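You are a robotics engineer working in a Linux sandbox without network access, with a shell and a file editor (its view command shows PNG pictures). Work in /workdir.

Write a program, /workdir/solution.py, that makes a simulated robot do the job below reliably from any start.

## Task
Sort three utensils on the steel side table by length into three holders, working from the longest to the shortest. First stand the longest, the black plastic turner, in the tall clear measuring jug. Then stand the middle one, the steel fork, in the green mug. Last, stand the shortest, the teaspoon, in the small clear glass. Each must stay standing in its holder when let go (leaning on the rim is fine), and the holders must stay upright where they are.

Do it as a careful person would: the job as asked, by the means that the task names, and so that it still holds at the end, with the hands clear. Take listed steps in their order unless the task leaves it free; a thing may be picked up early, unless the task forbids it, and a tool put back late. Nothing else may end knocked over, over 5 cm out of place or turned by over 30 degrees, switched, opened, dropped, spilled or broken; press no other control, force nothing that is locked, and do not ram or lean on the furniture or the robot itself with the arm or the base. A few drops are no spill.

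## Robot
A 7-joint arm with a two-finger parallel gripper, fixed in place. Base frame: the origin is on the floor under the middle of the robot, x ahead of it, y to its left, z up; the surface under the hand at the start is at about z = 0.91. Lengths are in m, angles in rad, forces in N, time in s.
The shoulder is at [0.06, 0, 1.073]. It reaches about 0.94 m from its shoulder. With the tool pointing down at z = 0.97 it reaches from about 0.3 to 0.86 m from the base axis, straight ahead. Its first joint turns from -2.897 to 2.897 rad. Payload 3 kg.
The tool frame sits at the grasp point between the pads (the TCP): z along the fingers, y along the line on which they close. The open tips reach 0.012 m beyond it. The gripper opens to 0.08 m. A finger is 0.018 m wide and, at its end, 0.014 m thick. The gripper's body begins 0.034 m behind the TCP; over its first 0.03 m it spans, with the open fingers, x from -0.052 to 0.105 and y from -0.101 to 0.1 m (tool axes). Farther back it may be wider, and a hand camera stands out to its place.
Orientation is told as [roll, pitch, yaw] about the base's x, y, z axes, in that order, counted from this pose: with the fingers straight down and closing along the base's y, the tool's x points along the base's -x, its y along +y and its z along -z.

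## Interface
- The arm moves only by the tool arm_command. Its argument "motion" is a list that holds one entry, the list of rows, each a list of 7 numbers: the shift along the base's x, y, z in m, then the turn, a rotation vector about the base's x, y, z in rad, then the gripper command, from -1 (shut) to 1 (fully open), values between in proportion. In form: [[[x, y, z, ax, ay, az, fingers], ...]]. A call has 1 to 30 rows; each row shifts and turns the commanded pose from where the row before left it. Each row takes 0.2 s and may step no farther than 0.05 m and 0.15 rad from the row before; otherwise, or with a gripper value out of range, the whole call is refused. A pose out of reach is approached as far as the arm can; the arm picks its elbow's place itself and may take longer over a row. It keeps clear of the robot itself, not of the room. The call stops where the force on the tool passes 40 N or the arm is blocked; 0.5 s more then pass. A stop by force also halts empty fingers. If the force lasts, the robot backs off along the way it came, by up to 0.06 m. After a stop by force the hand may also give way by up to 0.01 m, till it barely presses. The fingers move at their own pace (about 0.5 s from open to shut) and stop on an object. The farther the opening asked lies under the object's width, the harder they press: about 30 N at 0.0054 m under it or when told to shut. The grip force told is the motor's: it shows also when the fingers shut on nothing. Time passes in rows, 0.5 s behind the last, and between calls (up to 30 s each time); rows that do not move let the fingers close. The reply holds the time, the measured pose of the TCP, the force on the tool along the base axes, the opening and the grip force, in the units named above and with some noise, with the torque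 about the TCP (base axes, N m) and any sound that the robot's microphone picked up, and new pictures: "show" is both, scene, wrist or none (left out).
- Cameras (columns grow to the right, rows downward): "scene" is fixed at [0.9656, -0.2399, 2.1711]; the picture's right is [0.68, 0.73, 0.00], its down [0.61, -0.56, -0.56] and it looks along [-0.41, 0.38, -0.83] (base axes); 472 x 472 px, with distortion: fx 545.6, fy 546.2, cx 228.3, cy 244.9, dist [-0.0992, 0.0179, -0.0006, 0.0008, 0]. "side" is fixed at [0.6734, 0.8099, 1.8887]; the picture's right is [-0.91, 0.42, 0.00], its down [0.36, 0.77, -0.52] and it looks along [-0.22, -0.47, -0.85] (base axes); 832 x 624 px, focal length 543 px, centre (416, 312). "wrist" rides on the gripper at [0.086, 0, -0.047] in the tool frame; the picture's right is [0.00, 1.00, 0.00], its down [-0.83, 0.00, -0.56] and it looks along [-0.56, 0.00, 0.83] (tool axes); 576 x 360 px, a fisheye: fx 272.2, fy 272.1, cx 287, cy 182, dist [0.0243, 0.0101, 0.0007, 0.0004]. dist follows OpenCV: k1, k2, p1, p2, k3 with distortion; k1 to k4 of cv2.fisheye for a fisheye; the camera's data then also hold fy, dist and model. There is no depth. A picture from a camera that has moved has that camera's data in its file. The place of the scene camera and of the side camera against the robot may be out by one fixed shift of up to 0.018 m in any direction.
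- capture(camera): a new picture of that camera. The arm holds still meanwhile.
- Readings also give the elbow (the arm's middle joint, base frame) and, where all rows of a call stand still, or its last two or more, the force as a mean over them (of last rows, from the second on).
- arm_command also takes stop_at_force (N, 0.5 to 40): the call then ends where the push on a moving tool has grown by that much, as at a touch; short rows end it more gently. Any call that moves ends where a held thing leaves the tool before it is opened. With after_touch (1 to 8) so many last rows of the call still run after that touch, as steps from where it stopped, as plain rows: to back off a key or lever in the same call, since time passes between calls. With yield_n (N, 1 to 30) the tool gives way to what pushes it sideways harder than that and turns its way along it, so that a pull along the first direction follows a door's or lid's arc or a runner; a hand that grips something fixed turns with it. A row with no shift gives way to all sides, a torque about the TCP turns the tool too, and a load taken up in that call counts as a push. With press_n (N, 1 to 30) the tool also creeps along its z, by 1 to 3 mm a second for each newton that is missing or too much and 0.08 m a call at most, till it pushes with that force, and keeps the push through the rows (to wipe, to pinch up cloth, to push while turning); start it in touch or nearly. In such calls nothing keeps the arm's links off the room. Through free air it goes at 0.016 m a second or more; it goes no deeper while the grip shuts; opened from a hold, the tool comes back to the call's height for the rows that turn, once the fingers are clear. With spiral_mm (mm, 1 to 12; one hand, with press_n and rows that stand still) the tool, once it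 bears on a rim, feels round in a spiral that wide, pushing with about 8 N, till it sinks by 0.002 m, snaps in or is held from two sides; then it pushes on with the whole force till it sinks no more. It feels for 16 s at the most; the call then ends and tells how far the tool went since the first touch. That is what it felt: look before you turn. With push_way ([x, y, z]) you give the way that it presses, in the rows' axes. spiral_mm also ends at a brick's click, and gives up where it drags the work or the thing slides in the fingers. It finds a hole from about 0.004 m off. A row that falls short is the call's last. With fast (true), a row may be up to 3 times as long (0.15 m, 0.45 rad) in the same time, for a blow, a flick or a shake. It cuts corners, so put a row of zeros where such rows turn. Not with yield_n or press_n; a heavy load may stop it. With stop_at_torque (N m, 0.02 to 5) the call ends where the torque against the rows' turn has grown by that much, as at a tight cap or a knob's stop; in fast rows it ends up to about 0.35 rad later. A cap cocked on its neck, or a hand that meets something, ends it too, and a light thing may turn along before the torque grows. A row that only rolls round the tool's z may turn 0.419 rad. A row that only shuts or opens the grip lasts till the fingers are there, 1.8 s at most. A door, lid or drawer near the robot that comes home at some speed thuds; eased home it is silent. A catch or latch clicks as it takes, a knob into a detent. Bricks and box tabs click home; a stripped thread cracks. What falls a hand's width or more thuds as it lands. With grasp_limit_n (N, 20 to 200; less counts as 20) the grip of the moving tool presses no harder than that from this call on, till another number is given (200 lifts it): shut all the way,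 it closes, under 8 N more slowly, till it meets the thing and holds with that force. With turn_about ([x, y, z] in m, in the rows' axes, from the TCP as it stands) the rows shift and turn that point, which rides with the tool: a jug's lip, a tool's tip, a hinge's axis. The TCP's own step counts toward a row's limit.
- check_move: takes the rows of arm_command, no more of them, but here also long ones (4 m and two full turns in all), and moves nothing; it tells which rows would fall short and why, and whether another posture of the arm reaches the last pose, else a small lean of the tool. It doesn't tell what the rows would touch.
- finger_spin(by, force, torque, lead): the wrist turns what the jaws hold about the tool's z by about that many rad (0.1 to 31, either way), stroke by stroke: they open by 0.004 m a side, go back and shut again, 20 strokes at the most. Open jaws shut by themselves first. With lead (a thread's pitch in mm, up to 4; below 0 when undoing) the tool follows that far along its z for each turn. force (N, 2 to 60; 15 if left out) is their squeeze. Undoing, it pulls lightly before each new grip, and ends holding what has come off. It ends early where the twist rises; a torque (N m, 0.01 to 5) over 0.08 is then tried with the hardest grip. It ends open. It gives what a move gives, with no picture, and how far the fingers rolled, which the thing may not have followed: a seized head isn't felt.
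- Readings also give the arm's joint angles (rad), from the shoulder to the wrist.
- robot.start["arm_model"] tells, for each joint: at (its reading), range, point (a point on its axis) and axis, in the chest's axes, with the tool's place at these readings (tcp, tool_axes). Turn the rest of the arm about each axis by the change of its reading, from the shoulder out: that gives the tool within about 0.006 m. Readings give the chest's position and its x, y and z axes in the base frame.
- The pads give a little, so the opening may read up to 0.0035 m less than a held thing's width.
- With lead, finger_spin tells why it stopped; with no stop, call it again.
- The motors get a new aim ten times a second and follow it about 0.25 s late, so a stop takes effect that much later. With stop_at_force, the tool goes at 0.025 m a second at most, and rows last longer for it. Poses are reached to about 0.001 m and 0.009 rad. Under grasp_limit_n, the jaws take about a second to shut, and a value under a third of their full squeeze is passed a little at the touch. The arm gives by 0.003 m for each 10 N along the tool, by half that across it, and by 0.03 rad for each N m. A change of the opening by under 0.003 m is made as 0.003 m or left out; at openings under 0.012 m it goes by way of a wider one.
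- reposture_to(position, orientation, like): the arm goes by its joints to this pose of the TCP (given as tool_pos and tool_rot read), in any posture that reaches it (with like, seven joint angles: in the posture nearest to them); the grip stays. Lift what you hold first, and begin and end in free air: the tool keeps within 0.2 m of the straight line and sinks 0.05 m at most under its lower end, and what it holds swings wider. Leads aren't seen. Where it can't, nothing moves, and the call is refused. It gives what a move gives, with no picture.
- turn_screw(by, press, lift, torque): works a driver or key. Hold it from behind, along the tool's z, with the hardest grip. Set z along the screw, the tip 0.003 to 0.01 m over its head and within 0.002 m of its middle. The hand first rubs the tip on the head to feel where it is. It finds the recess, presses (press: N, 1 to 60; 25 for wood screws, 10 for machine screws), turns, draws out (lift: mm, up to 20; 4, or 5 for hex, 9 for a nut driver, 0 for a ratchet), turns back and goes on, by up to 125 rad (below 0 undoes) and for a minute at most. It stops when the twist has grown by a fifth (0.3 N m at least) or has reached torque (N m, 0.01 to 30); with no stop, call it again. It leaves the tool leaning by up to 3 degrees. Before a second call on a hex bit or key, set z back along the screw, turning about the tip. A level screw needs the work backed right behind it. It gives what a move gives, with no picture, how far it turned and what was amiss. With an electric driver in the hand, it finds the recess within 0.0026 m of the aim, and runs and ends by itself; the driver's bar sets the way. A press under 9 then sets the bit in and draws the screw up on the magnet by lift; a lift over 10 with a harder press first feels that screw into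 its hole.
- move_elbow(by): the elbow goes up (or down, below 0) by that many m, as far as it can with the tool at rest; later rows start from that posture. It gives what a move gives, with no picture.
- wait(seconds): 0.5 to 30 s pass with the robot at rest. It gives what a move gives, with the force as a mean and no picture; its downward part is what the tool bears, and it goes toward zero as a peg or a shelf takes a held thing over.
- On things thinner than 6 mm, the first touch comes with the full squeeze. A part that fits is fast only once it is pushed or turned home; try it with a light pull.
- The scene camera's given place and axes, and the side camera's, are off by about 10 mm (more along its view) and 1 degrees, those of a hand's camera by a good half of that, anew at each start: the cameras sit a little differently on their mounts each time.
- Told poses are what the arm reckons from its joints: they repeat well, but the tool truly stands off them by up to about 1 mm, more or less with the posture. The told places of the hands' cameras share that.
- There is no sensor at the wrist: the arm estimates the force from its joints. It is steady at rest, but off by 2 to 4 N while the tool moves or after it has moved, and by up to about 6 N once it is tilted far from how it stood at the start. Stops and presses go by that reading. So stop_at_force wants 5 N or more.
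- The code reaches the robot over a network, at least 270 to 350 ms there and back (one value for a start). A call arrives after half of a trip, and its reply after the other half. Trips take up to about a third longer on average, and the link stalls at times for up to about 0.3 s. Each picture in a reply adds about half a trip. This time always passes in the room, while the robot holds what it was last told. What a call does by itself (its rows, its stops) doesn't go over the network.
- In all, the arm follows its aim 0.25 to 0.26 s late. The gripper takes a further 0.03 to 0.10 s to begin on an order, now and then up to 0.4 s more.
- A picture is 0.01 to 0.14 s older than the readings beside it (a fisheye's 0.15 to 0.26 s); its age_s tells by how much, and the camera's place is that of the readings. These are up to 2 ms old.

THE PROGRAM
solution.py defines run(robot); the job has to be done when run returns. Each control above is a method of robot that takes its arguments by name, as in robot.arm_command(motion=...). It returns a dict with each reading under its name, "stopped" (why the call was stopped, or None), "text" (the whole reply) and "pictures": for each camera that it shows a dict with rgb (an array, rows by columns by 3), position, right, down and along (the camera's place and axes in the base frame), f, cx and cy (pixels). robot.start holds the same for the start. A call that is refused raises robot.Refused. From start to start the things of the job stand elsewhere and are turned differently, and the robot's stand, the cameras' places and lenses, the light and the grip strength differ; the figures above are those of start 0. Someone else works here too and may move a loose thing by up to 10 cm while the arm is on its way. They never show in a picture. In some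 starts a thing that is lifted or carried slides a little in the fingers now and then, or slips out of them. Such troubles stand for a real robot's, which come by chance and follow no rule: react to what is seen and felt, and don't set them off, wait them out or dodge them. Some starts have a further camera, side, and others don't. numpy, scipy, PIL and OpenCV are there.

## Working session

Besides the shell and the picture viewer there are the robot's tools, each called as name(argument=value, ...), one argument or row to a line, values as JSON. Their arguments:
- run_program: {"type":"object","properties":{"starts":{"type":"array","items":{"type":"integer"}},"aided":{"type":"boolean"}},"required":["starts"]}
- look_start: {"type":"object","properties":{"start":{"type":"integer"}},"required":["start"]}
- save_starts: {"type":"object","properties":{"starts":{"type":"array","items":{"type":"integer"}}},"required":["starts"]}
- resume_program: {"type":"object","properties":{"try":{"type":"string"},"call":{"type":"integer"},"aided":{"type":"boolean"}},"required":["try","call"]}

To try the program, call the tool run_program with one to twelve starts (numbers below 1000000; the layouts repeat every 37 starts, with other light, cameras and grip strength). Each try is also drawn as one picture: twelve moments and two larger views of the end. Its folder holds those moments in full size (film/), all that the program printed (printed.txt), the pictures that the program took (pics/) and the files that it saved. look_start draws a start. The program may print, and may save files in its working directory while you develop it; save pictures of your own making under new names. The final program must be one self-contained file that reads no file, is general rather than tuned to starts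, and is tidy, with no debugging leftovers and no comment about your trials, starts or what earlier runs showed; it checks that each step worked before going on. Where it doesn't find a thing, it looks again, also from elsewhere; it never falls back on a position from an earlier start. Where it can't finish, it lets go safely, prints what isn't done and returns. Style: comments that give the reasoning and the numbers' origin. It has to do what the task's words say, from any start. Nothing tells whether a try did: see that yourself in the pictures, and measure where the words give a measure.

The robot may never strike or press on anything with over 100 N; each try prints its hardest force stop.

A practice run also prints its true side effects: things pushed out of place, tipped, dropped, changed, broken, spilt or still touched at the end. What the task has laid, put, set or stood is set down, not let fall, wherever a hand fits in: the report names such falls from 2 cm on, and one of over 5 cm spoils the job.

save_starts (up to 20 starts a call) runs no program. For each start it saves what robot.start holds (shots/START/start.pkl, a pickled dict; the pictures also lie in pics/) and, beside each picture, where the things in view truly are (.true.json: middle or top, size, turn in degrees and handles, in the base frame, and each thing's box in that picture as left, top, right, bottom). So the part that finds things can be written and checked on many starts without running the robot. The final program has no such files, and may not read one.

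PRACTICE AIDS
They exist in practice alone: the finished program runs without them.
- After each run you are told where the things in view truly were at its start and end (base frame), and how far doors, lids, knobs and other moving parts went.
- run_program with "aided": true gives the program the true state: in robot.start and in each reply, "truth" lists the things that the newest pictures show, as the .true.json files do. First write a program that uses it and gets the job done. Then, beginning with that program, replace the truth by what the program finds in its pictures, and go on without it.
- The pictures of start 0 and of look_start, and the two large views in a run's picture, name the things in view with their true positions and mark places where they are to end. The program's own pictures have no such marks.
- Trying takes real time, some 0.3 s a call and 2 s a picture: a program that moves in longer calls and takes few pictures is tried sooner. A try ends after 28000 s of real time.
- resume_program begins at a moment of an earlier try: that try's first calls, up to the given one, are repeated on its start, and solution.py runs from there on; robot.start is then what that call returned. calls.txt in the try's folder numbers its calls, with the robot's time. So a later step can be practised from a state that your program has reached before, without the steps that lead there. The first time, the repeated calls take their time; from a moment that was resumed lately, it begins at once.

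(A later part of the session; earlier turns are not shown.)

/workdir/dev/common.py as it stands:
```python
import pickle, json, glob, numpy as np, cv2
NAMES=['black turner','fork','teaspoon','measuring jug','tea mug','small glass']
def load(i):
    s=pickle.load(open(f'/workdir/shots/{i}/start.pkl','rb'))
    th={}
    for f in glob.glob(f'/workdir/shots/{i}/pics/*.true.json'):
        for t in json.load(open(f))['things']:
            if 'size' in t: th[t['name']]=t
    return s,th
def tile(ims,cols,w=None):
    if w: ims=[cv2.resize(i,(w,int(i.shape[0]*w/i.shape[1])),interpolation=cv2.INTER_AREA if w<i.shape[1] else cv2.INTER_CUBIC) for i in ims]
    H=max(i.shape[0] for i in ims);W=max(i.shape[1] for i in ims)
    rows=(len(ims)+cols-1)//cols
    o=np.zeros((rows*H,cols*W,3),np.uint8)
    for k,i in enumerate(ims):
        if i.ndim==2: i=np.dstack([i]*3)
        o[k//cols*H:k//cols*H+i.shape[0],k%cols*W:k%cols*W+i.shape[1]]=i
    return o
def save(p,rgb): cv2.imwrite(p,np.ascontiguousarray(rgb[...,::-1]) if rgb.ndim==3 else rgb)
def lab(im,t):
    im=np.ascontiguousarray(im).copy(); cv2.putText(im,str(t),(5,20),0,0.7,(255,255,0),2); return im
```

View /workdir/dev/sc0.png

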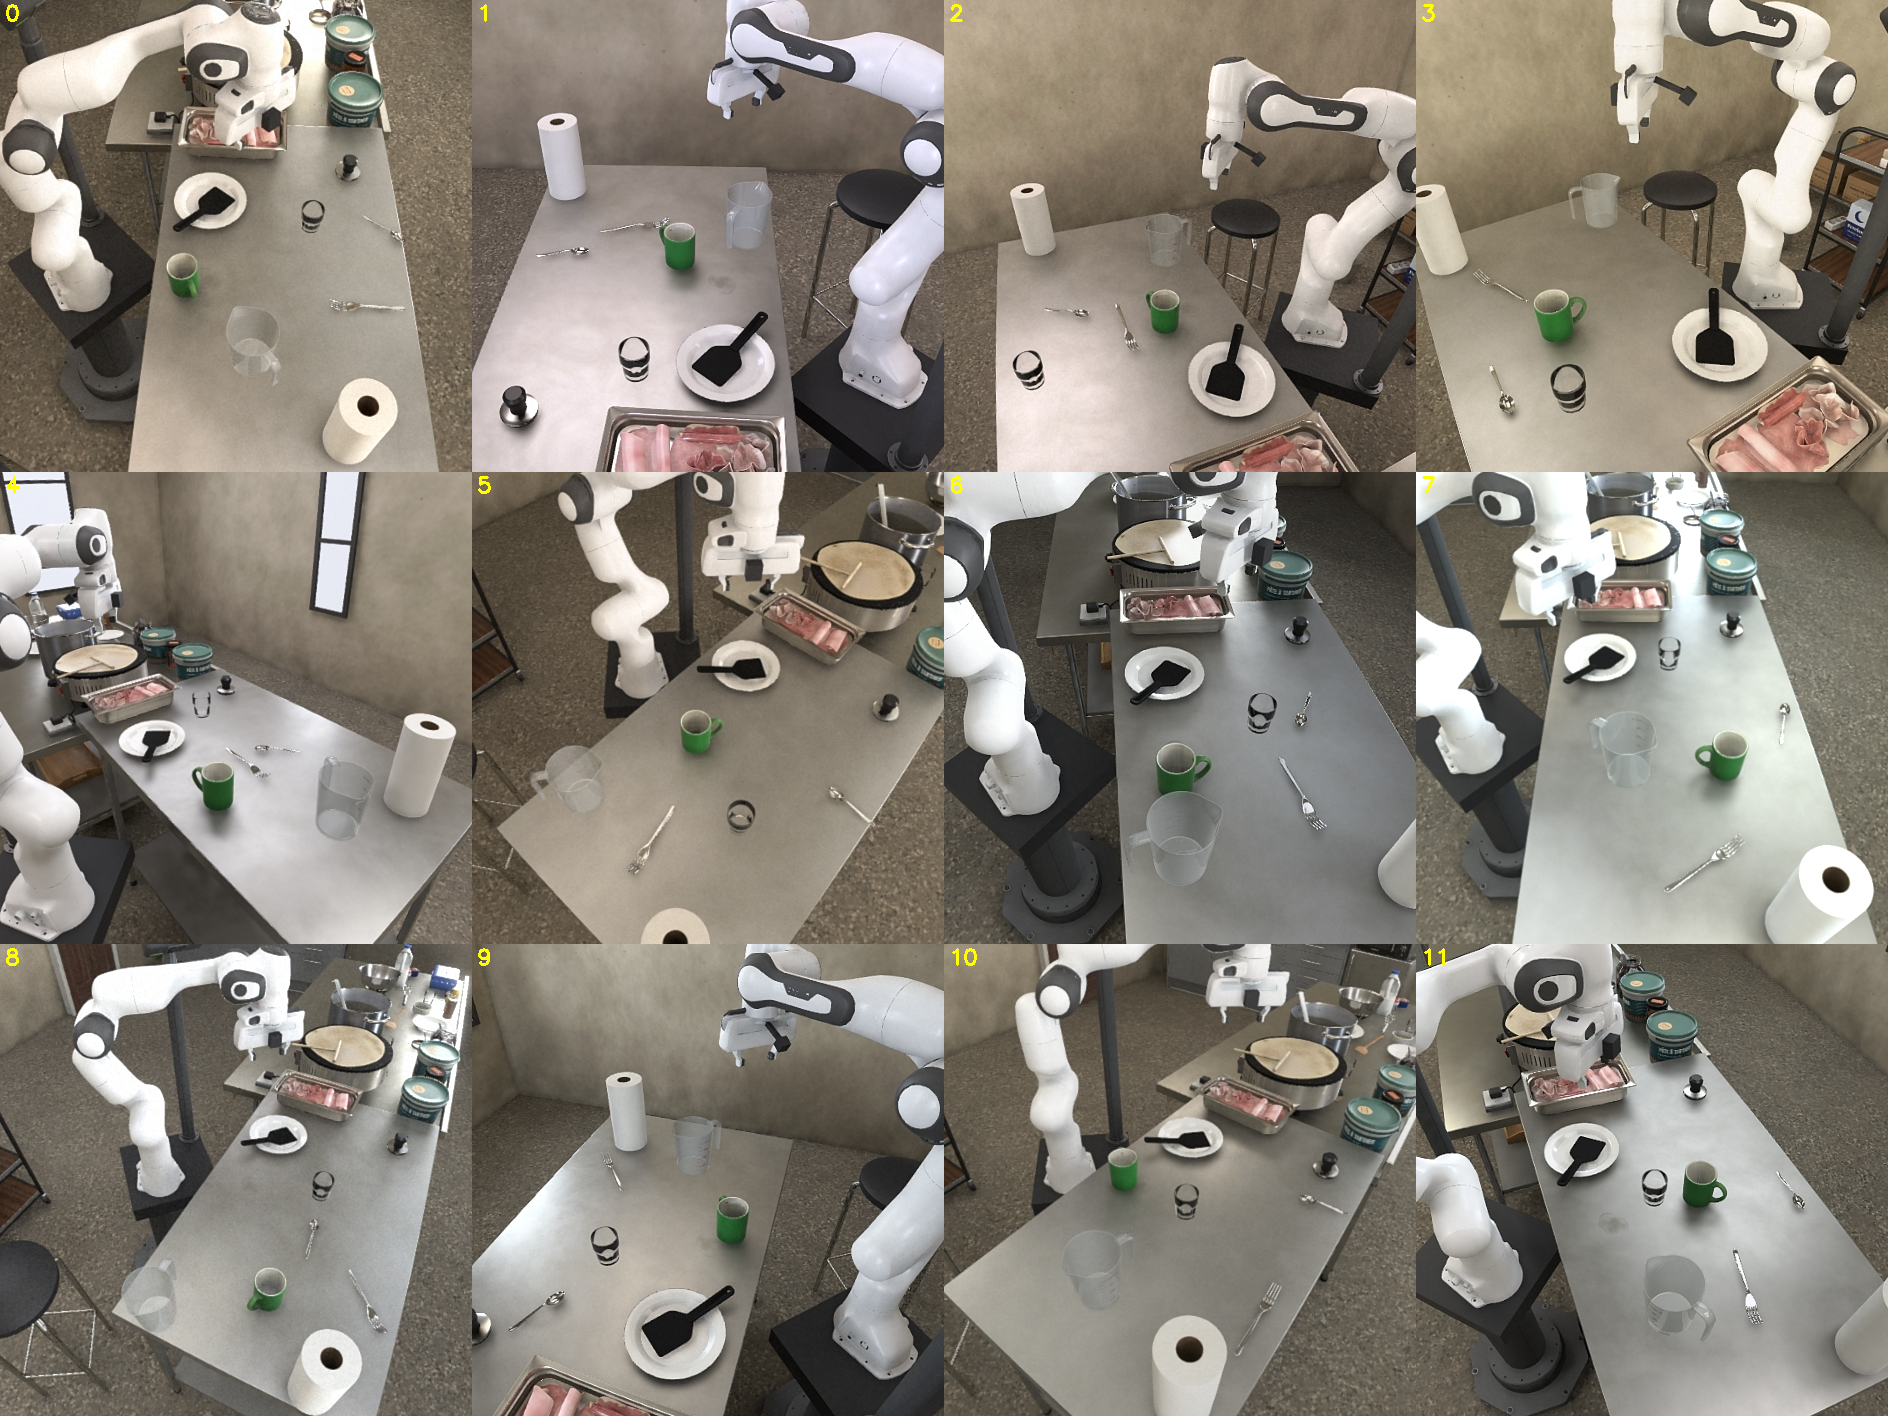

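View /workdir/dev/sc12.png

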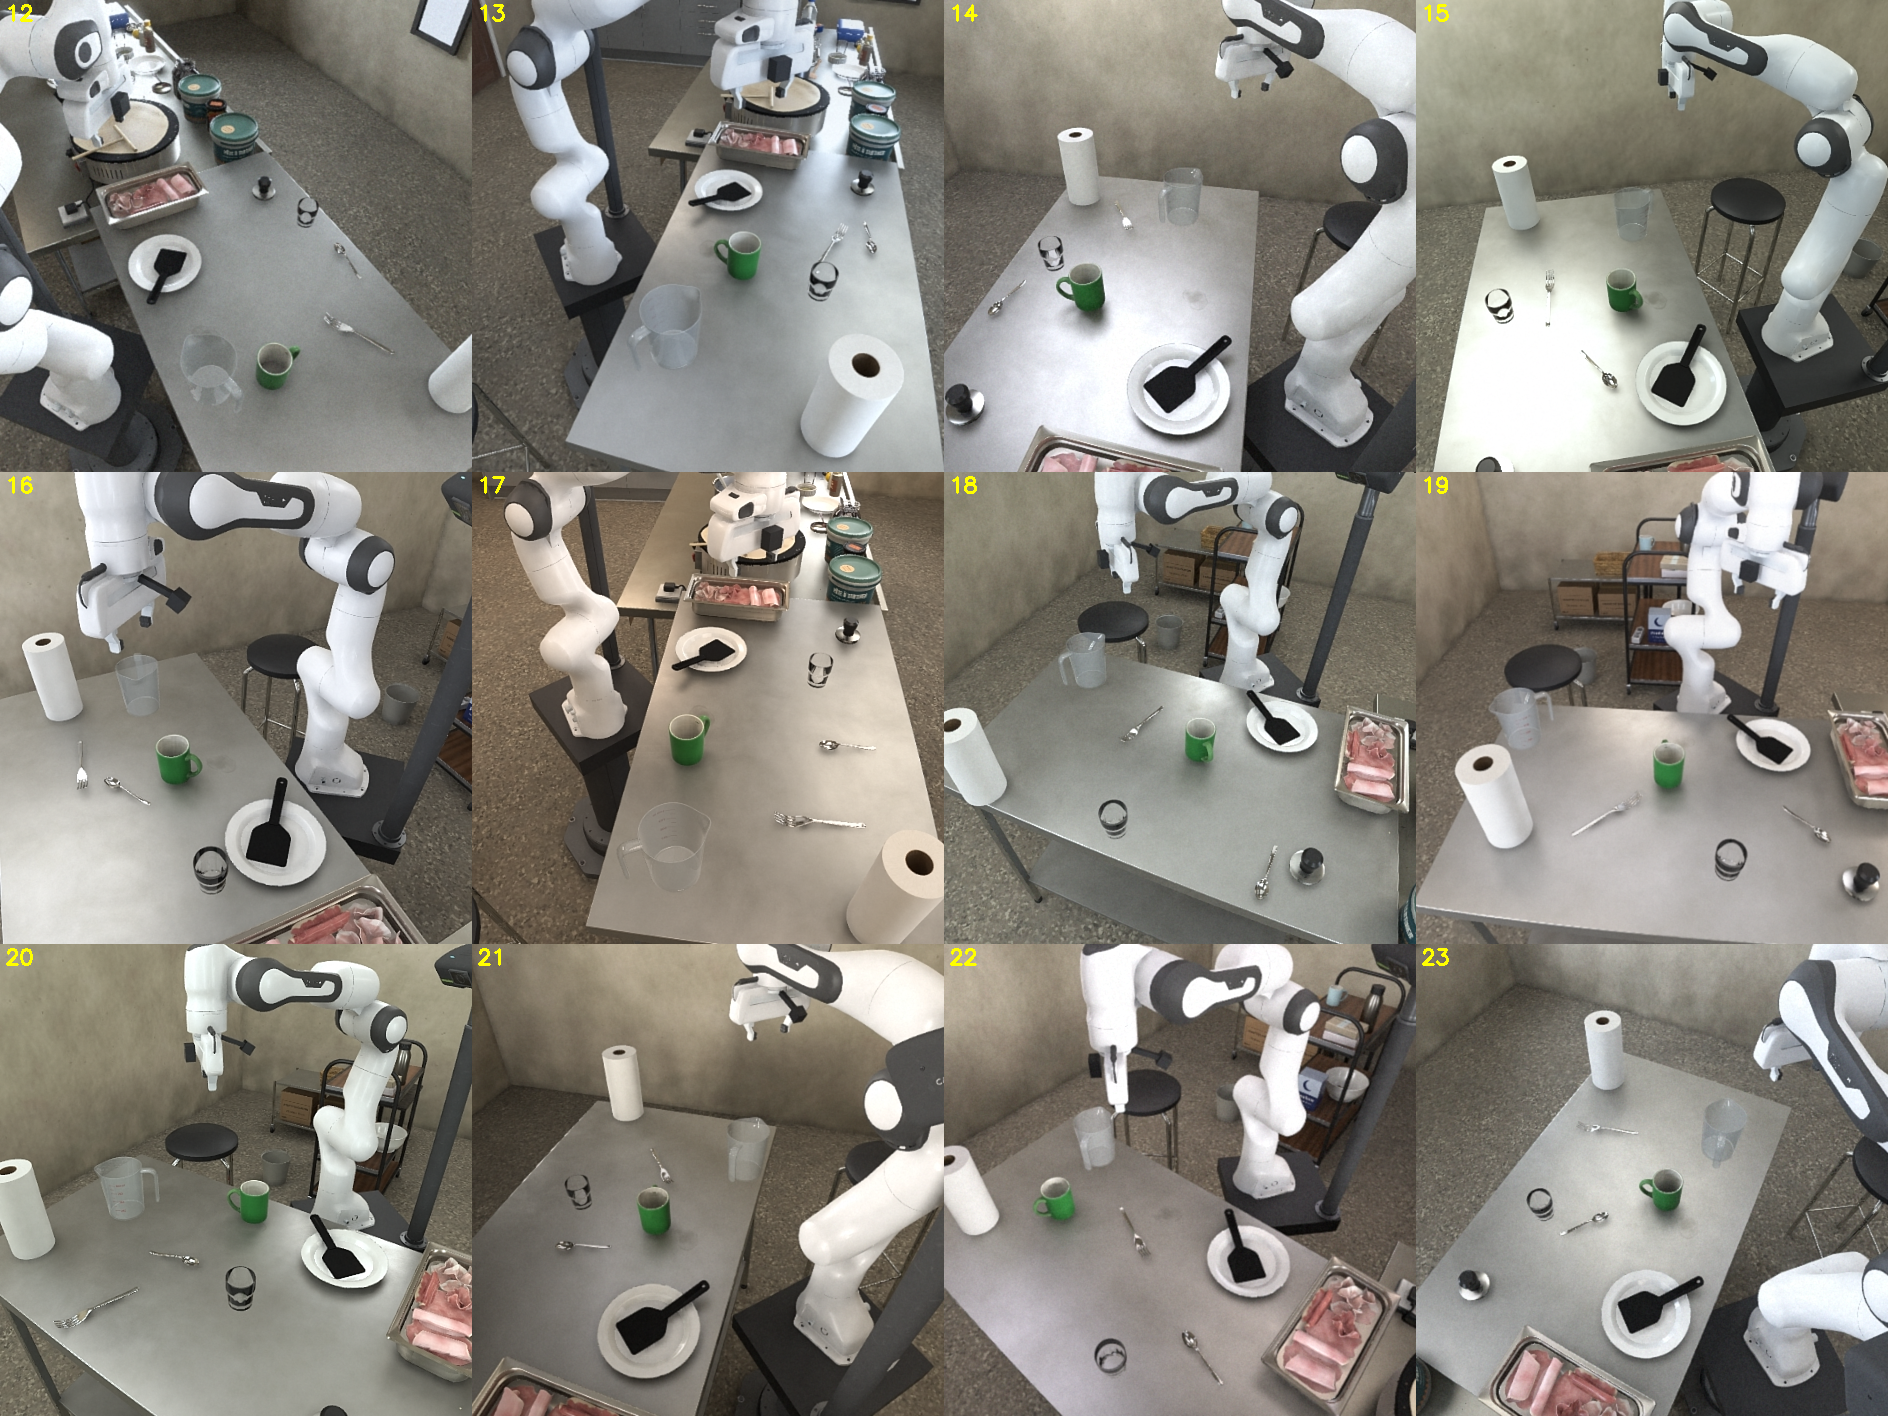

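```bash
cd /workdir/dev; python3 -c "
from common import *
save('si.png',tile([lab(load(i)[0]['pictures']['side']['rgb'],i) for i in (1,2,15,19)],2))
save('wr.png',tile([lab(load(i)[0]['pictures']['wrist']['rgb'],i) for i in (1,2,4,8,12,15)],2,w=864))
"
```

```text
(no output)
```

View /workdir/dev/si.png

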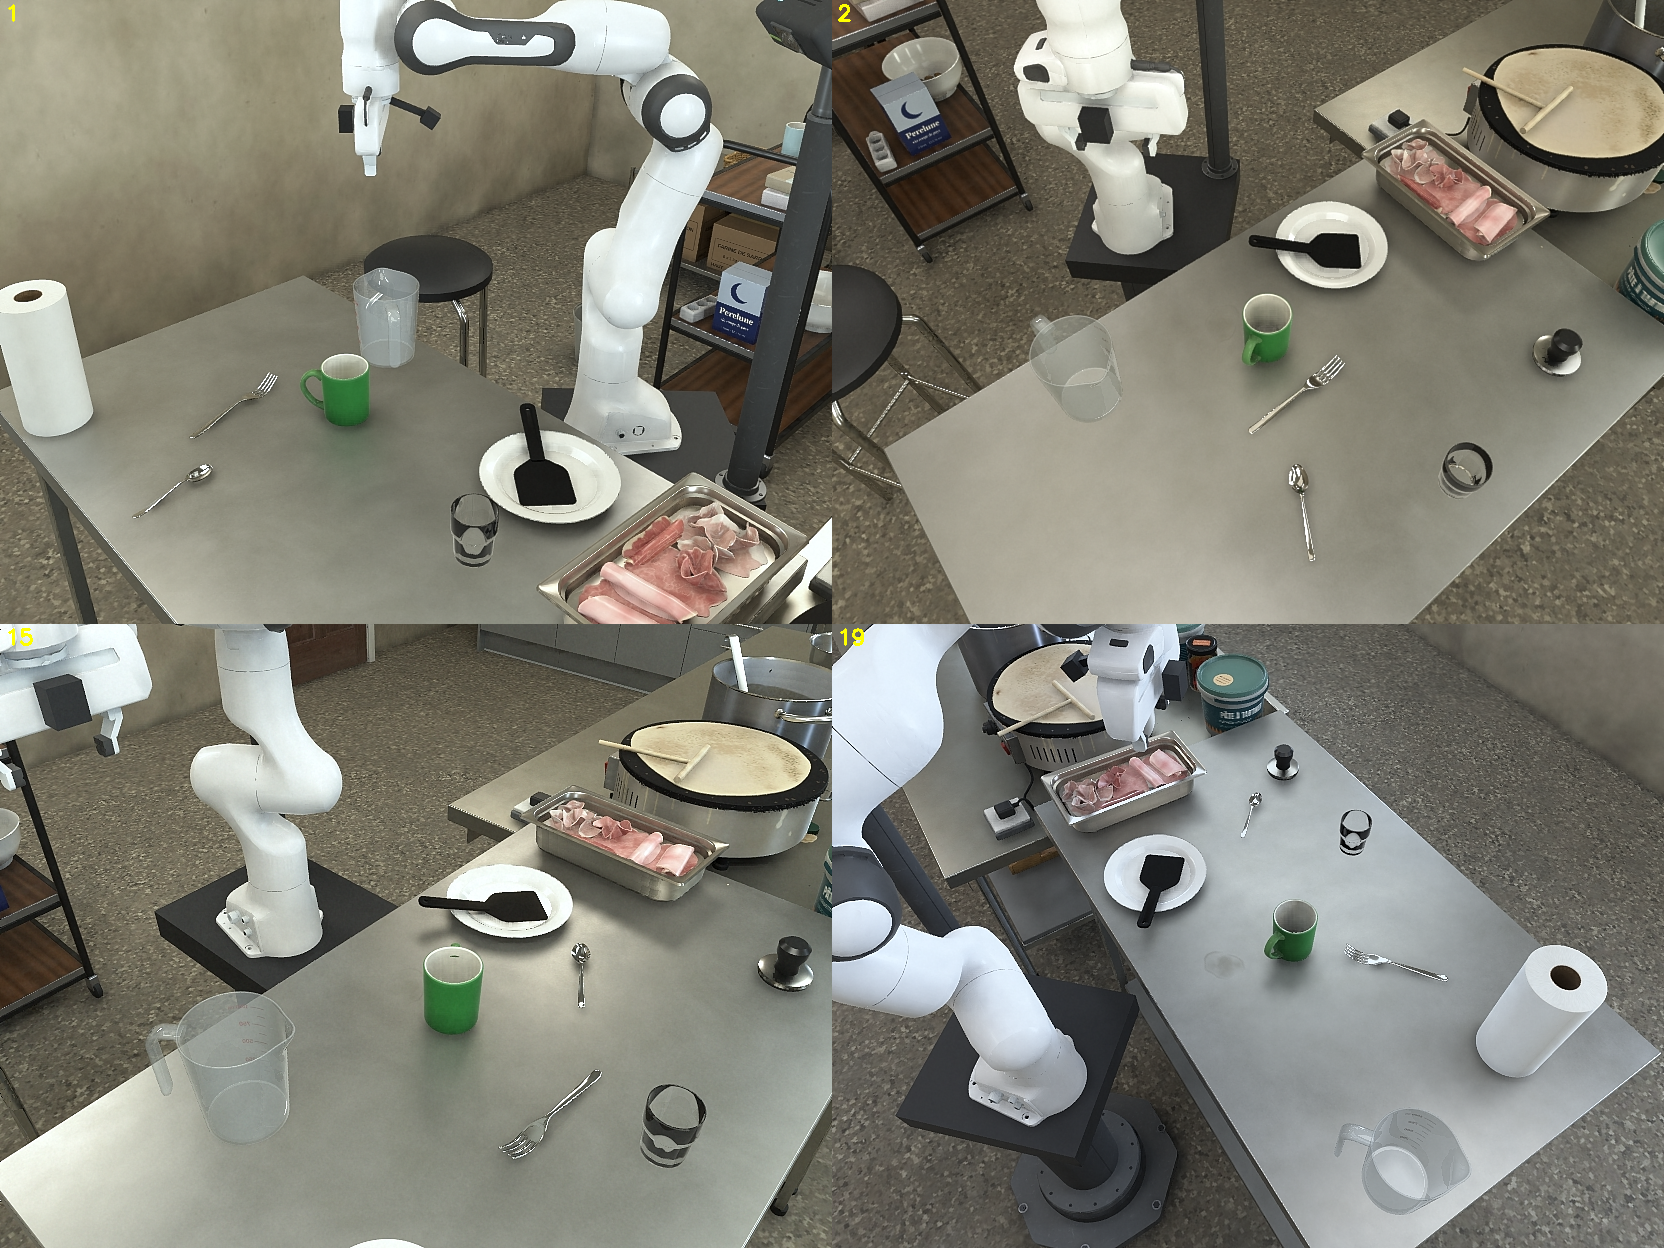

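View /workdir/dev/wr.png

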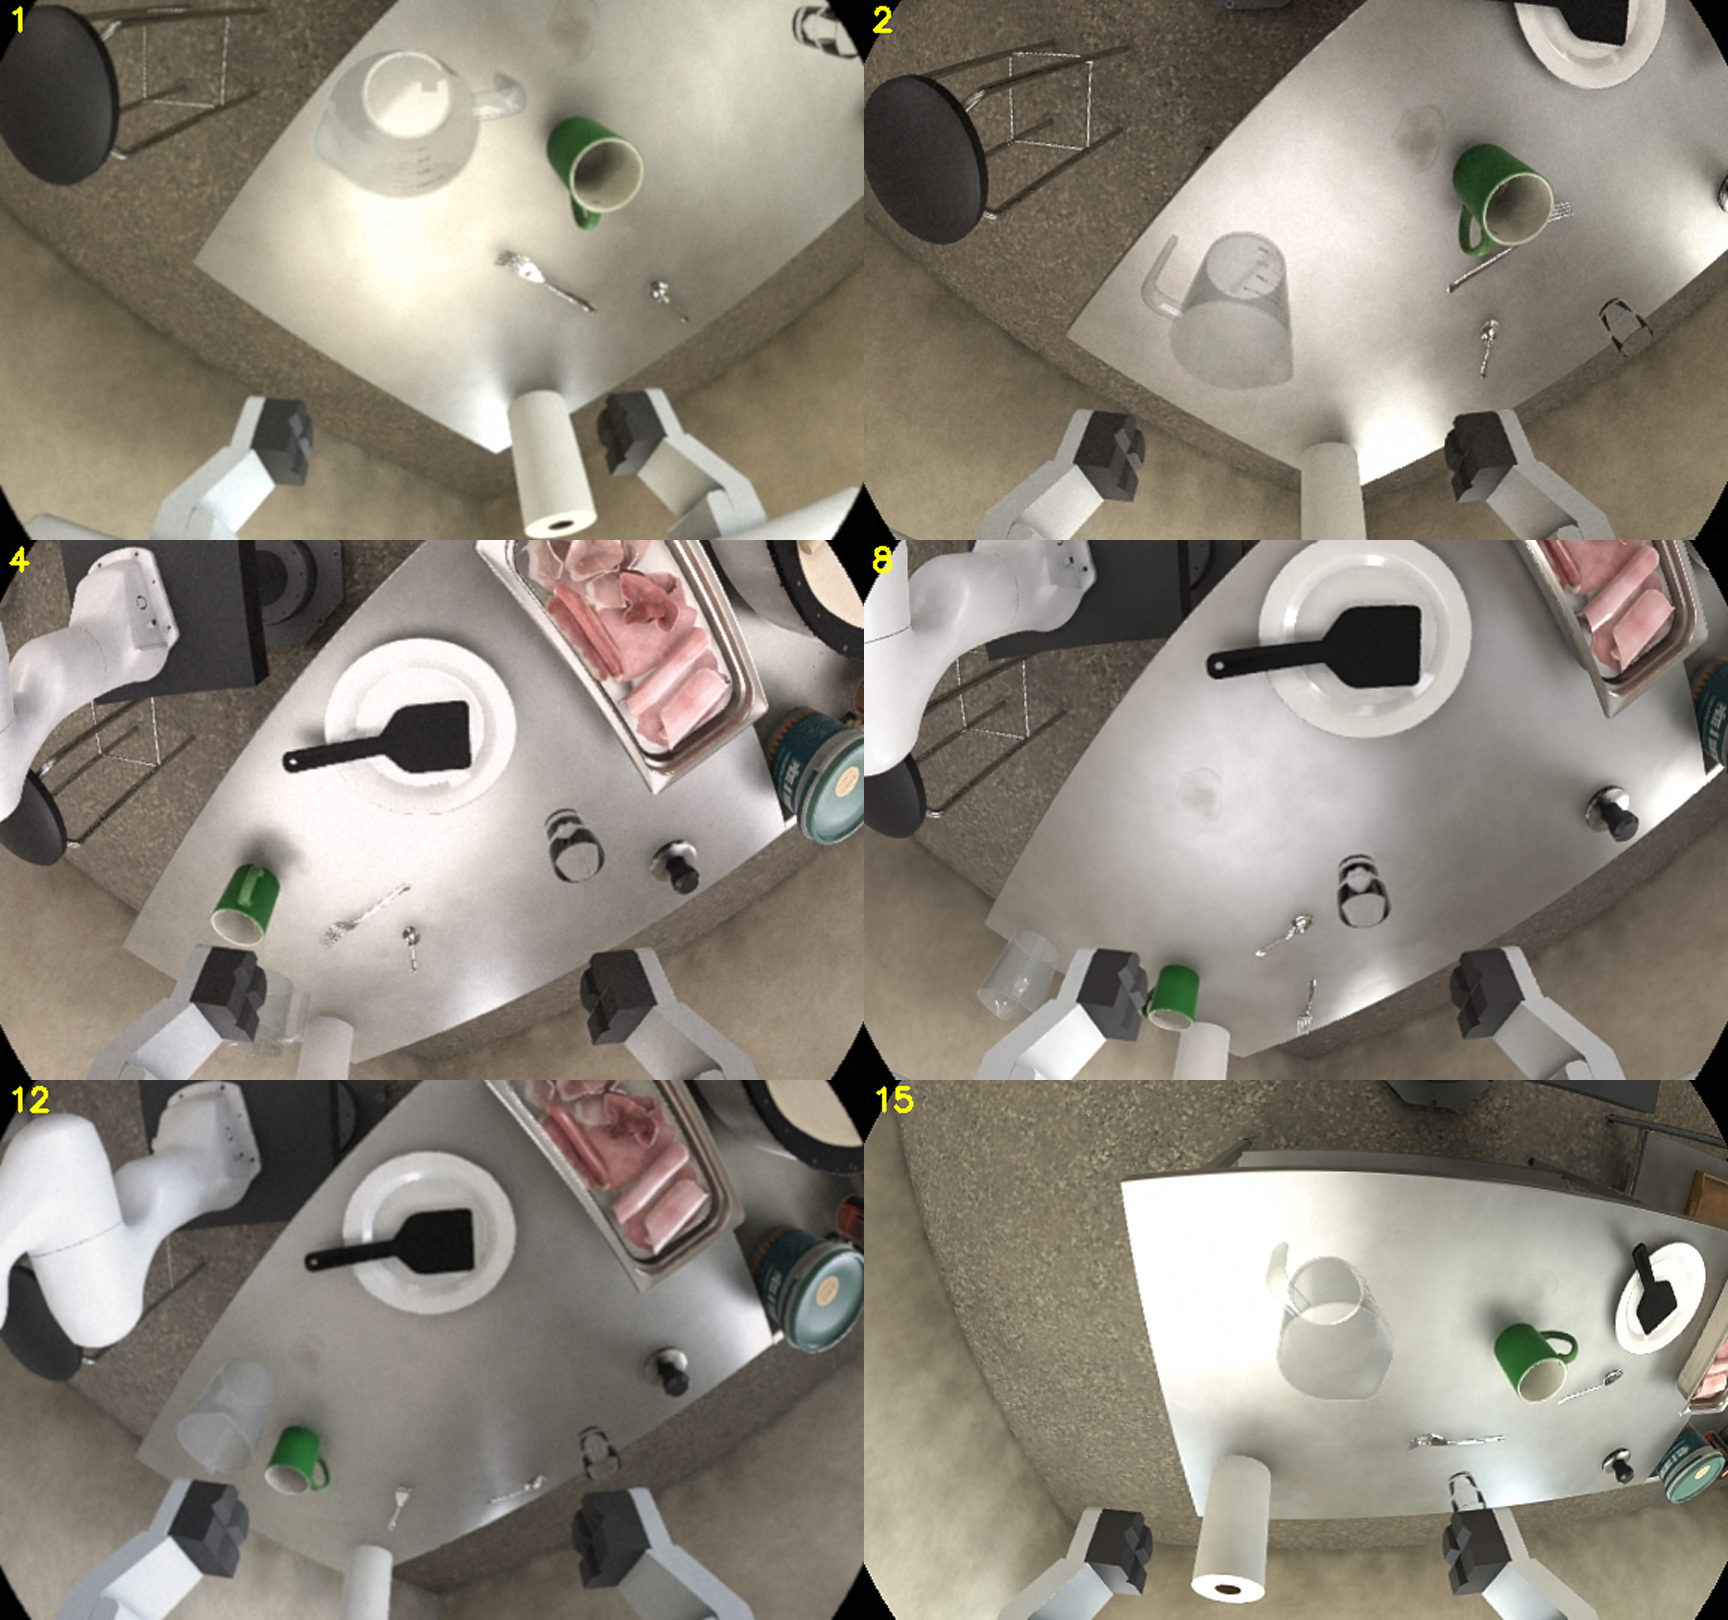

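```bash
cd /workdir/dev; cat > kin0.py <<'E'
import numpy as np
from scipy.spatial.transform import Rotation as Rot
from common import *
for i in range(37):
    s,th=load(i)
    sh=np.array(s['arm_model']['point'][0])[:2]
    o=f'{i:2d} sh{sh} '
    for n,L in (('black turner',-.211),('fork',.195),('teaspoon',.14)):
        t=th[n]; c=np.array(t['centre'][:2])-sh; y=np.radians(t['yaw']); d=np.array([np.cos(y),np.sin(y)])*np.sign(L); L=abs(L)
        ang=np.degrees(np.arccos(d@c/np.linalg.norm(c)))
        o+=f'| {n[-5:]} end {np.linalg.norm(c-d*(L/2-.025)):.2f} mid {np.linalg.norm(c):.2f} tip {np.linalg.norm(c+d*L/2):.2f} a{ang:4.0f} '
    o+='| '+' '.join(f'{np.linalg.norm(np.array(th[n]["centre"][:2])-sh):.2f}' for n in NAMES[3:])
    print(o)
for i in range(6):
    s,th=load(i); p=s['pictures']['wrist']; m=s['arm_model']
    R=np.array(m['tool_axes']).T; t=np.array(m['tcp'])+[0,0,1.073]
    print(R.T@(p['position']-t), R.T@p['right'], R.T@p['along'], t-s['tool_pos'], p['cx'],p['cy'],p['dist'], s['chest position'])
E
python3 kin0.py
```

```text
 0 sh[0.06 0.  ] | urner end 0.31 mid 0.38 tip 0.48 a  24 | fork end 0.87 mid 0.80 tip 0.70 a 172 | spoon end 0.84 mid 0.87 tip 0.92 a  51 | 0.57 0.34 0.67
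 1 sh[0.06 0.  ] | urner end 0.30 mid 0.36 tip 0.45 a  32 | fork end 0.75 mid 0.69 tip 0.62 a 140 | spoon end 0.86 mid 0.82 tip 0.75 a 160 | 0.41 0.53 0.58
 2 sh[0.06 0.  ] | urner end 0.36 mid 0.43 tip 0.52 a  27 | fork end 0.62 mid 0.61 tip 0.61 a  94 | spoon end 0.82 mid 0.78 tip 0.71 a 161 | 0.49 0.51 0.87
 3 sh[0.06 0.  ] | urner end 0.31 mid 0.38 tip 0.48 a  24 | fork end 0.71 mid 0.76 tip 0.83 a  44 | spoon end 0.81 mid 0.81 tip 0.82 a  86 | 0.54 0.63 0.72
 4 sh[0.06 0.  ] | urner end 0.37 mid 0.45 tip 0.55 a  21 | fork end 0.57 mid 0.57 tip 0.57 a  91 | spoon end 0.72 mid 0.68 tip 0.63 a 138 | 0.66 0.41 0.71
 5 sh[0.06 0.  ] | urner end 0.25 mid 0.31 tip 0.41 a  29 | fork end 0.58 mid 0.64 tip 0.72 a  37 | spoon end 0.85 mid 0.80 tip 0.73 a 179 | 0.54 0.41 0.67
 6 sh[0.06 0.  ] | urner end 0.31 mid 0.38 tip 0.48 a  24 | fork end 0.61 mid 0.64 tip 0.69 a  65 | spoon end 0.73 mid 0.70 tip 0.66 a 126 | 0.45 0.39 0.57
 7 sh[0.06 0.  ] | urner end 0.31 mid 0.38 tip 0.48 a  24 | fork end 0.71 mid 0.73 tip 0.78 a  66 | spoon end 0.84 mid 0.85 tip 0.87 a  75 | 0.47 0.68 0.59
 8 sh[0.06 0.  ] | urner end 0.33 mid 0.40 tip 0.51 a  18 | fork end 0.78 mid 0.84 tip 0.93 a  33 | spoon end 0.64 mid 0.63 tip 0.61 a 107 | 0.60 0.67 0.59
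 9 sh[0.06 0.  ] | urner end 0.37 mid 0.45 tip 0.55 a  21 | fork end 0.75 mid 0.81 tip 0.90 a  33 | spoon end 0.82 mid 0.78 tip 0.73 a 142 | 0.64 0.39 0.65
10 sh[0.06 0.  ] | urner end 0.28 mid 0.36 tip 0.47 a  14 | fork end 0.83 mid 0.81 tip 0.80 a 104 | spoon end 0.86 mid 0.82 tip 0.75 a 173 | 0.57 0.27 0.49
11 sh[0.06 0.  ] | urner end 0.26 mid 0.34 tip 0.44 a  21 | fork end 0.62 mid 0.63 tip 0.66 a  74 | spoon end 0.80 mid 0.80 tip 0.81 a  86 | 0.49 0.57 0.45
12 sh[0.06 0.  ] | urner end 0.26 mid 0.34 tip 0.44 a  21 | fork end 0.77 mid 0.71 tip 0.64 a 140 | spoon end 0.80 mid 0.80 tip 0.81 a  87 | 0.34 0.48 0.79
13 sh[0.06 0.  ] | urner end 0.33 mid 0.40 tip 0.51 a  18 | fork end 0.66 mid 0.69 tip 0.74 a  61 | spoon end 0.81 mid 0.80 tip 0.80 a  95 | 0.49 0.45 0.66
14 sh[0.06 0.  ] | urner end 0.25 mid 0.31 tip 0.41 a  29 | fork end 0.80 mid 0.73 tip 0.64 a 156 | spoon end 0.79 mid 0.79 tip 0.81 a  79 | 0.61 0.60 0.74
15 sh[0.06 0.  ] | urner end 0.33 mid 0.39 tip 0.49 a  33 | fork end 0.71 mid 0.71 tip 0.74 a  81 | spoon end 0.61 mid 0.59 tip 0.57 a 114 | 0.57 0.49 0.83
16 sh[0.06 0.  ] | urner end 0.28 mid 0.36 tip 0.47 a  14 | fork end 0.68 mid 0.67 tip 0.66 a  96 | spoon end 0.54 mid 0.57 tip 0.61 a  54 | 0.55 0.43 0.55
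17 sh[0.06 0.  ] | urner end 0.25 mid 0.31 tip 0.41 a  29 | fork end 0.78 mid 0.72 tip 0.64 a 145 | spoon end 0.75 mid 0.71 tip 0.64 a 163 | 0.61 0.38 0.63
18 sh[0.06 0.  ] | urner end 0.31 mid 0.38 tip 0.48 a  24 | fork end 0.46 mid 0.54 tip 0.63 a   4 | spoon end 0.81 mid 0.86 tip 0.92 a  22 | 0.58 0.56 0.85
19 sh[0.06 0.  ] | urner end 0.31 mid 0.38 tip 0.48 a  24 | fork end 0.74 mid 0.68 tip 0.60 a 150 | spoon end 0.63 mid 0.68 tip 0.74 a  20 | 0.64 0.50 0.76
20 sh[0.06 0.  ] | urner end 0.30 mid 0.36 tip 0.45 a  32 | fork end 0.76 mid 0.83 tip 0.93 a   1 | spoon end 0.64 mid 0.62 tip 0.59 a 121 | 0.66 0.36 0.61
21 sh[0.06 0.  ] | urner end 0.33 mid 0.40 tip 0.51 a  18 | fork end 0.65 mid 0.59 tip 0.50 a 153 | spoon end 0.57 mid 0.61 tip 0.68 a   9 | 0.40 0.47 0.69
22 sh[0.06 0.  ] | urner end 0.36 mid 0.43 tip 0.52 a  27 | fork end 0.52 mid 0.54 tip 0.57 a  74 | spoon end 0.76 mid 0.73 tip 0.69 a 128 | 0.54 0.69 0.83
23 sh[0.06 0.  ] | urner end 0.25 mid 0.31 tip 0.41 a  29 | fork end 0.69 mid 0.74 tip 0.81 a  43 | spoon end 0.60 mid 0.57 tip 0.53 a 131 | 0.50 0.45 0.69
24 sh[0.06 0.  ] | urner end 0.37 mid 0.45 tip 0.55 a  21 | fork end 0.69 mid 0.70 tip 0.71 a  83 | spoon end 0.74 mid 0.71 tip 0.66 a 133 | 0.47 0.52 0.68
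25 sh[0.06 0.  ] | urner end 0.31 mid 0.38 tip 0.48 a  24 | fork end 0.78 mid 0.71 tip 0.62 a 166 | spoon end 0.81 mid 0.77 tip 0.71 a 153 | 0.82 0.50 0.53
26 sh[0.06 0.  ] | urner end 0.31 mid 0.38 tip 0.48 a  24 | fork end 0.74 mid 0.78 tip 0.84 a  54 | spoon end 0.68 mid 0.64 tip 0.58 a 150 | 0.52 0.53 0.71
27 sh[0.06 0.  ] | urner end 0.33 mid 0.40 tip 0.51 a  18 | fork end 0.76 mid 0.83 tip 0.92 a  20 | spoon end 0.82 mid 0.86 tip 0.93 a  14 | 0.57 0.46 0.75
28 sh[0.06 0.  ] | urner end 0.36 mid 0.43 tip 0.52 a  27 | fork end 0.79 mid 0.75 tip 0.69 a 130 | spoon end 0.69 mid 0.70 tip 0.73 a  73 | 0.54 0.70 0.55
29 sh[0.06 0.  ] | urner end 0.30 mid 0.36 tip 0.45 a  32 | fork end 0.80 mid 0.73 tip 0.65 a 155 | spoon end 0.74 mid 0.78 tip 0.84 a  29 | 0.65 0.38 0.59
30 sh[0.06 0.  ] | urner end 0.36 mid 0.43 tip 0.52 a  27 | fork end 0.78 mid 0.78 tip 0.79 a  88 | spoon end 0.85 mid 0.85 tip 0.87 a  77 | 0.56 0.67 0.65
31 sh[0.06 0.  ] | urner end 0.36 mid 0.43 tip 0.52 a  27 | fork end 0.81 mid 0.83 tip 0.87 a  69 | spoon end 0.71 mid 0.72 tip 0.75 a  68 | 0.46 0.73 0.81
32 sh[0.06 0.  ] | urner end 0.30 mid 0.36 tip 0.45 a  32 | fork end 0.75 mid 0.82 tip 0.91 a  25 | spoon end 0.77 mid 0.74 tip 0.69 a 141 | 0.73 0.60 0.58
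33 sh[0.06 0.  ] | urner end 0.26 mid 0.34 tip 0.44 a  21 | fork end 0.70 mid 0.76 tip 0.84 a  38 | spoon end 0.66 mid 0.64 tip 0.62 a 111 | 0.73 0.43 0.75
34 sh[0.06 0.  ] | urner end 0.30 mid 0.36 tip 0.45 a  32 | fork end 0.79 mid 0.80 tip 0.82 a  78 | spoon end 0.59 mid 0.62 tip 0.67 a  40 | 0.46 0.48 0.54
35 sh[0.06 0.  ] | urner end 0.37 mid 0.45 tip 0.55 a  21 | fork end 0.79 mid 0.75 tip 0.71 a 121 | spoon end 0.63 mid 0.61 tip 0.59 a 114 | 0.64 0.44 0.79
36 sh[0.06 0.  ] | urner end 0.33 mid 0.40 tip 0.51 a  18 | fork end 0.64 mid 0.71 tip 0.80 a  19 | spoon end 0.72 mid 0.75 tip 0.81 a  37 | 0.53 0.42 0.68
[ 0.08589031  0.00012536 -0.04851711] [1.49994000e-03 1.00000007e+00 3.99720000e-04] [-5.6143442e-01  4.7698000e-04  8.2751302e-01] [ 1.e-04  0.e+00 -1.e-04] 287.0 182.0 [0.0243 0.0101 0.0007 0.0004] [0.0002, -0.0001, 1.0731]
[ 0.08558581 -0.00019358 -0.04862565] [-1.99910000e-04  1.00000146e+00  1.99670000e-04] [-5.6315279e-01 -1.4980000e-04  8.2636897e-01] [ 1.e-04  0.e+00 -2.e-04] 287.0 182.0 [0.0243 0.0101 0.0007 0.0004] [-0.0, 0.0, 1.0731]
[ 0.0860855   0.00012021 -0.04882591] [ 1.0998800e-03  9.9999956e-01 -8.0012000e-04] [-0.56165139  0.00132425  0.82746833] [ 0.e+00 -1.e-04 -1.e-04] 287.0 182.0 [0.0243 0.0101 0.0007 0.0004] [0.0, 0.0001, 1.073]
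[ 8.587560e-02  1.718000e-05 -4.884295e-02] [-1.9995e-04  1.0000e+00  1.0000e-04] [-5.6208660e-01 -1.1250000e-04  8.2708125e-01] [3.e-04 0.e+00 1.e-04] 287.0 182.0 [0.0243 0.0101 0.0007 0.0004] [-0.0, 0.0001, 1.073]
[ 0.08569511  0.00012445 -0.04890852] [-6.00030000e-04  1.00000015e+00  2.00060000e-04] [-5.6331738e-01 -5.1310000e-04  8.2625629e-01] [-0.0002  0.      0.    ] 287.0 182.0 [0.0243 0.0101 0.0007 0.0004] [-0.0001, -0.0001, 1.073]
[ 8.613170e-02 -6.890000e-06 -4.936318e-02] [-1.0008500e-03  9.9990259e-01  3.0394000e-04] [-5.6333330e-01 -8.1876000e-04  8.2636804e-01] [ 0.e+00 -1.e-04  3.e-04] 287.0 182.0 [0.0243 0.0101 0.0007 0.0004] [0.0, -0.0, 1.073]
```

```bash
cd /workdir/dev; cat > xlib.py <<'E'
import numpy as np, pickle, os, time
from scipy.spatial.transform import Rotation as Rot
R0=np.diag([-1.,1,-1])
def rot_of(rpy): return Rot.from_euler('xyz',rpy).as_matrix()@R0
def rpy_of(R): return Rot.from_matrix(R@R0).as_euler('xyz')
Z=np.array([0,0,1.])
def Rtilt(yaw,a,roll=0):
    d=np.array([np.cos(yaw),np.sin(yaw),0]); x=np.cos(a)*d+np.sin(a)*Z; z=np.sin(a)*d-np.cos(a)*Z
    R=np.c_[x,np.cross(z,x),z]
    return Rot.from_rotvec(d*roll).as_matrix()@R
class X:
    def __init__(s,robot):
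        s.r=robot; s.last=robot.start; s.log=[('start',{},robot.start)]; s.g=1.
    def call(s,name,quiet=True,**k):
        try: o=getattr(s.r,name)(**k)
        except s.r.Refused as e:
            print(name,'REFUSED',e); return None
        s.log.append((name,k,o))
        if o.get('tool_pos') is not None: s.last=o
        if not quiet or o.get('stopped'): print(len(s.log)-1,name,o['text'])
        return o
    def pose(s): return np.array(s.last['tool_pos']),rot_of(s.last['tool_rot'])
    def rows(s,p,R,step=.04,astep=.12):
        p0,Ra=s.pose(); dp=np.array(p)-p0; w=Rot.from_matrix(R@Ra.T).as_rotvec()
        n=max(1,int(np.ceil(max(np.linalg.norm(dp)/step,np.linalg.norm(w)/astep))))
        return [list(map(float,[*(dp/n),*(w/n),s.g]))]*n
    def go(s,p,R=None,step=.04,astep=.12,quiet=True,**k):
        if R is None: R=s.pose()[1]
        rows=s.rows(p,R,step,astep)
        for i in range(0,len(rows),30): o=s.call('arm_command',quiet,motion=[rows[i:i+30]],**k)
        return o
    def grip(s,w,**k):
        s.g=float(np.clip(w/.04-1,-1,1)); return s.call('arm_command',motion=[[[0,0,0,0,0,0,s.g]]],**k)
    def rep(s,p,R,like=None,quiet=True):
        k=dict(position=list(map(float,p)),orientation=list(map(float,rpy_of(R))))
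        if like is not None: k['like']=list(map(float,like))
        return s.call('reposture_to',quiet,**k)
    def cap(s,*cams):
        for c in cams or ('wrist',): o=s.call('capture',camera=c)
        return o
    def dump(s): pickle.dump(s.log,open('log.pkl','wb'))
    def st(s,t=''):
        o=s.last; print(t,len(s.log)-1,'t',o['clock'],o['tool_pos'],o['tool_rot'],'F',o['ft_force'],'w',o['grip_width'],o['finger_force'],'q',o['joint angles'])
def truth(o):
    return {t['name']:t for t in o['truth']}
E
cat > e1.py <<'E'
def run(robot):
    x=X(robot); print(os.getcwd(), [k for k in robot.start], type(robot.start['truth']))
    print(str(robot.start['truth'])[:600])
    try:
        R=Rtilt(np.pi,0)
        x.go([.45,.35,1.25],R,quiet=False); o=x.cap(); print(o['text'],list(o))
        x.call('check_move',False,motion=[[[.3,.3,-.3,0,0,0,1],[.1,0,0,0,0,0,1]]])
        x.call('check_move',False,motion=[[[0,0,0,0,0,-2,1],[0,0,0,0,0,-2,1]]])
        x.call('check_move',False,motion=[[[0,0,0,0,0,2,1],[0,0,0,0,0,2,1]]])
        a=np.radians(34)
        # views straight down
        for cx,cy,cz in ((.42,.45,1.3),(.42,.557,1.15),(.58,.70,1.12),(.7,.47,1.12),(.61,.16,1.3)):
            yaw=np.arctan2(cy,cx-.06); R=Rtilt(yaw,a); p=np.array([cx,cy,cz])-R@[.086,0,-.047]
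            o=x.rep(p,R,like=[yaw,.3,0,1.6,0,1.2,-3.1],quiet=False); x.st('view'); x.cap()
        x.cap('side','scene')
        x.go(x.pose()[0]+[0,0,0.05])
        for w in (.04,.01,0):
            x.grip(w); x.st('grip'); x.cap()
        x.grip(.03)
        # hand in profile to the side camera
        r=robot.start['pictures']['side']; c=r['position']+r['along']*.62
        print(c)
        yaw=np.arctan2(r['right'][1],r['right'][0])+np.pi
        R=Rtilt(yaw,0); 
        x.rep(c,R,quiet=False); x.cap('side')
        Rr=Rot.from_rotvec(r['right']*1.0).as_matrix()@R
        if abs(Rr[:,1]@r['along'])<.9: Rr=Rot.from_rotvec(-r['right']*1.0).as_matrix()@R
        x.rep(c,Rr,quiet=False); x.cap('side')
    finally: x.dump()
E
cat > mk.sh <<'E'
#!/bin/sh
cd /workdir/dev; cat "$@" > /workdir/solution.py
E
chmod +x mk.sh; ./mk.sh xlib.py e1.py
```

```text
(no output)
```

run_program(
  starts=[0],
  aided=true,
)

```text
start 0: the program ran to its end; ended at 35 s after 29 calls; force stops 0; side effects: none; picture: runs/003_start0/film.png
truly, at the start (base frame, m): black turner middle [0.186, 0.358, 0.932], turned -85.0 degrees; measuring jug middle [0.612, 0.158, 0.982], turned -10.0 degrees; fork middle [0.704, 0.472, 0.921], turned -136.0 degrees; tea mug middle [0.35, 0.168, 0.957], turned -17.0 degrees; teaspoon middle [0.576, 0.701, 0.917], turned 3.0 degrees; small glass middle [0.427, 0.557, 0.95], turned 100.0 degrees
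truly, at the end (base frame, m): black turner middle [0.186, 0.358, 0.932], turned -85.0 degrees; measuring jug middle [0.612, 0.158, 0.982], turned -10.0 degrees; fork middle [0.704, 0.472, 0.921], turned -136.0 degrees; tea mug middle [0.35, 0.168, 0.957], turned -17.0 degrees; teaspoon middle [0.576, 0.701, 0.917], turned 3.0 degrees; small glass middle [0.427, 0.557, 0.95], turned 100.0 degrees
0.005, 0.593, -2.21]
ft_force: [-0.3, -3.2, -0.8]
moment: [0.45, -0.11, 0.17]
grip_width: 0.08
finger_force: 0.0
joint angles: [0.529, 0.756, 0.534, 1.37, -0.586, 0.545, -2.827]
elbow: [0.2698, 0.172, 1.255]
chest position: [0.0002, -0.0001, 1.0731]
chest axes: [[1.0, -0.0001, 0.0], [0.0001, 1.0, 0.0], [0.0, 0.0, 1.0]]
view 10 t 15.4 [0.553, 0.6635, 1.0323] [-0.005, 0.593, -2.21] F [-0.3, -3.2, -0.8] w 0.08 0.0 q [0.529, 0.756, 0.534, 1.37, -0.586, 0.545, -2.827]
12 reposture_to clock: 18.0
tool_pos: [0.6634, 0.4432, 1.0332]
tool_rot: [-0.004, 0.59, -2.511]
ft_force: [0.5, -0.8, -0.8]
moment: [0.33, 0.24, 0.05]
grip_width: 0.08
finger_force: 0.0
joint angles: [-0.026, 0.562, 0.73, 1.752, -0.744, 0.438, -2.662]
elbow: [0.282, 0.0489, 1.3081]
chest position: [0.0002, -0.0001, 1.0731]
chest axes: [[1.0, -0.0001, 0.0], [0.0001, 1.0, 0.0], [0.0, 0.0, 1.0]]
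view 12 t 18.0 [0.6634, 0.4432, 1.0332] [-0.004, 0.59, -2.511] F [0.5, -0.8, -0.8] w 0.08 0.0 q [-0.026, 0.562, 0.73, 1.752, -0.744, 0.438, -2.662]
14 reposture_to clock: 21.3
tool_pos: [0.5672, 0.1468, 1.2128]
tool_rot: [-0.003, 0.595, -2.861]
ft_force: [0.6, -0.4, -0.9]
moment: [0.34, 0.13, -0.01]
grip_width: 0.08
finger_force: 0.2
joint angles: [0.62, -0.426, -0.311, 2.339, -0.227, 0.621, -2.981]
elbow: [0.0272, -0.055, 1.3928]
chest position: [0.0002, -0.0002, 1.0731]
chest axes: [[1.0, -0.0001, 0.0], [0.0001, 1.0, 0.0001], [0.0, -0.0001, 1.0]]
view 14 t 21.3 [0.5672, 0.1468, 1.2128] [-0.003, 0.595, -2.861] F [0.6, -0.4, -0.9] w 0.08 0.2 q [0.62, -0.426, -0.311, 2.339, -0.227, 0.621, -2.981]
grip 19 t 25.6 [0.5671, 0.1473, 1.2628] [-0.002, 0.594, -2.859] F [-0.4, -3.9, -1.4] w 0.04 0.1 q [0.632, -0.442, -0.298, 2.224, -0.215, 0.754, -2.991]
grip 21 t 27.4 [0.5671, 0.1473, 1.2628] [-0.002, 0.594, -2.859] F [-0.4, -3.9, -1.3] w 0.01 0.1 q [0.632, -0.442, -0.298, 2.224, -0.215, 0.754, -2.991]
grip 23 t 29.2 [0.5671, 0.1473, 1.2628] [-0.002, 0.594, -2.859] F [-0.4, -3.9, -1.4] w 0.0 23.8 q [0.632, -0.442, -0.298, 2.224, -0.215, 0.754, -2.991]
[0.536938 0.51695  1.359592]
reposture_to REFUSED it found no way there; nothing moved
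27 reposture_to clock: 34.8
tool_pos: [0.5371, 0.5171, 1.3599]
tool_rot: [-1.004, 0.0, 2.705]
ft_force: [-0.8, -3.9, -1.5]
moment: [0.52, -0.19, 0.24]
grip_width: 0.03
finger_force: 0.0
joint angles: [0.735, 0.037, 0.07, 1.676, 0.572, 0.524, -2.264]
elbow: [0.1261, 0.0671, 1.3861]
chest position: [0.0002, -0.0001, 1.0731]
chest axes: [[1.0, 0.0, 0.0], [0.0, 1.0, 0.0], [0.0, 0.0, 1.0]]
```

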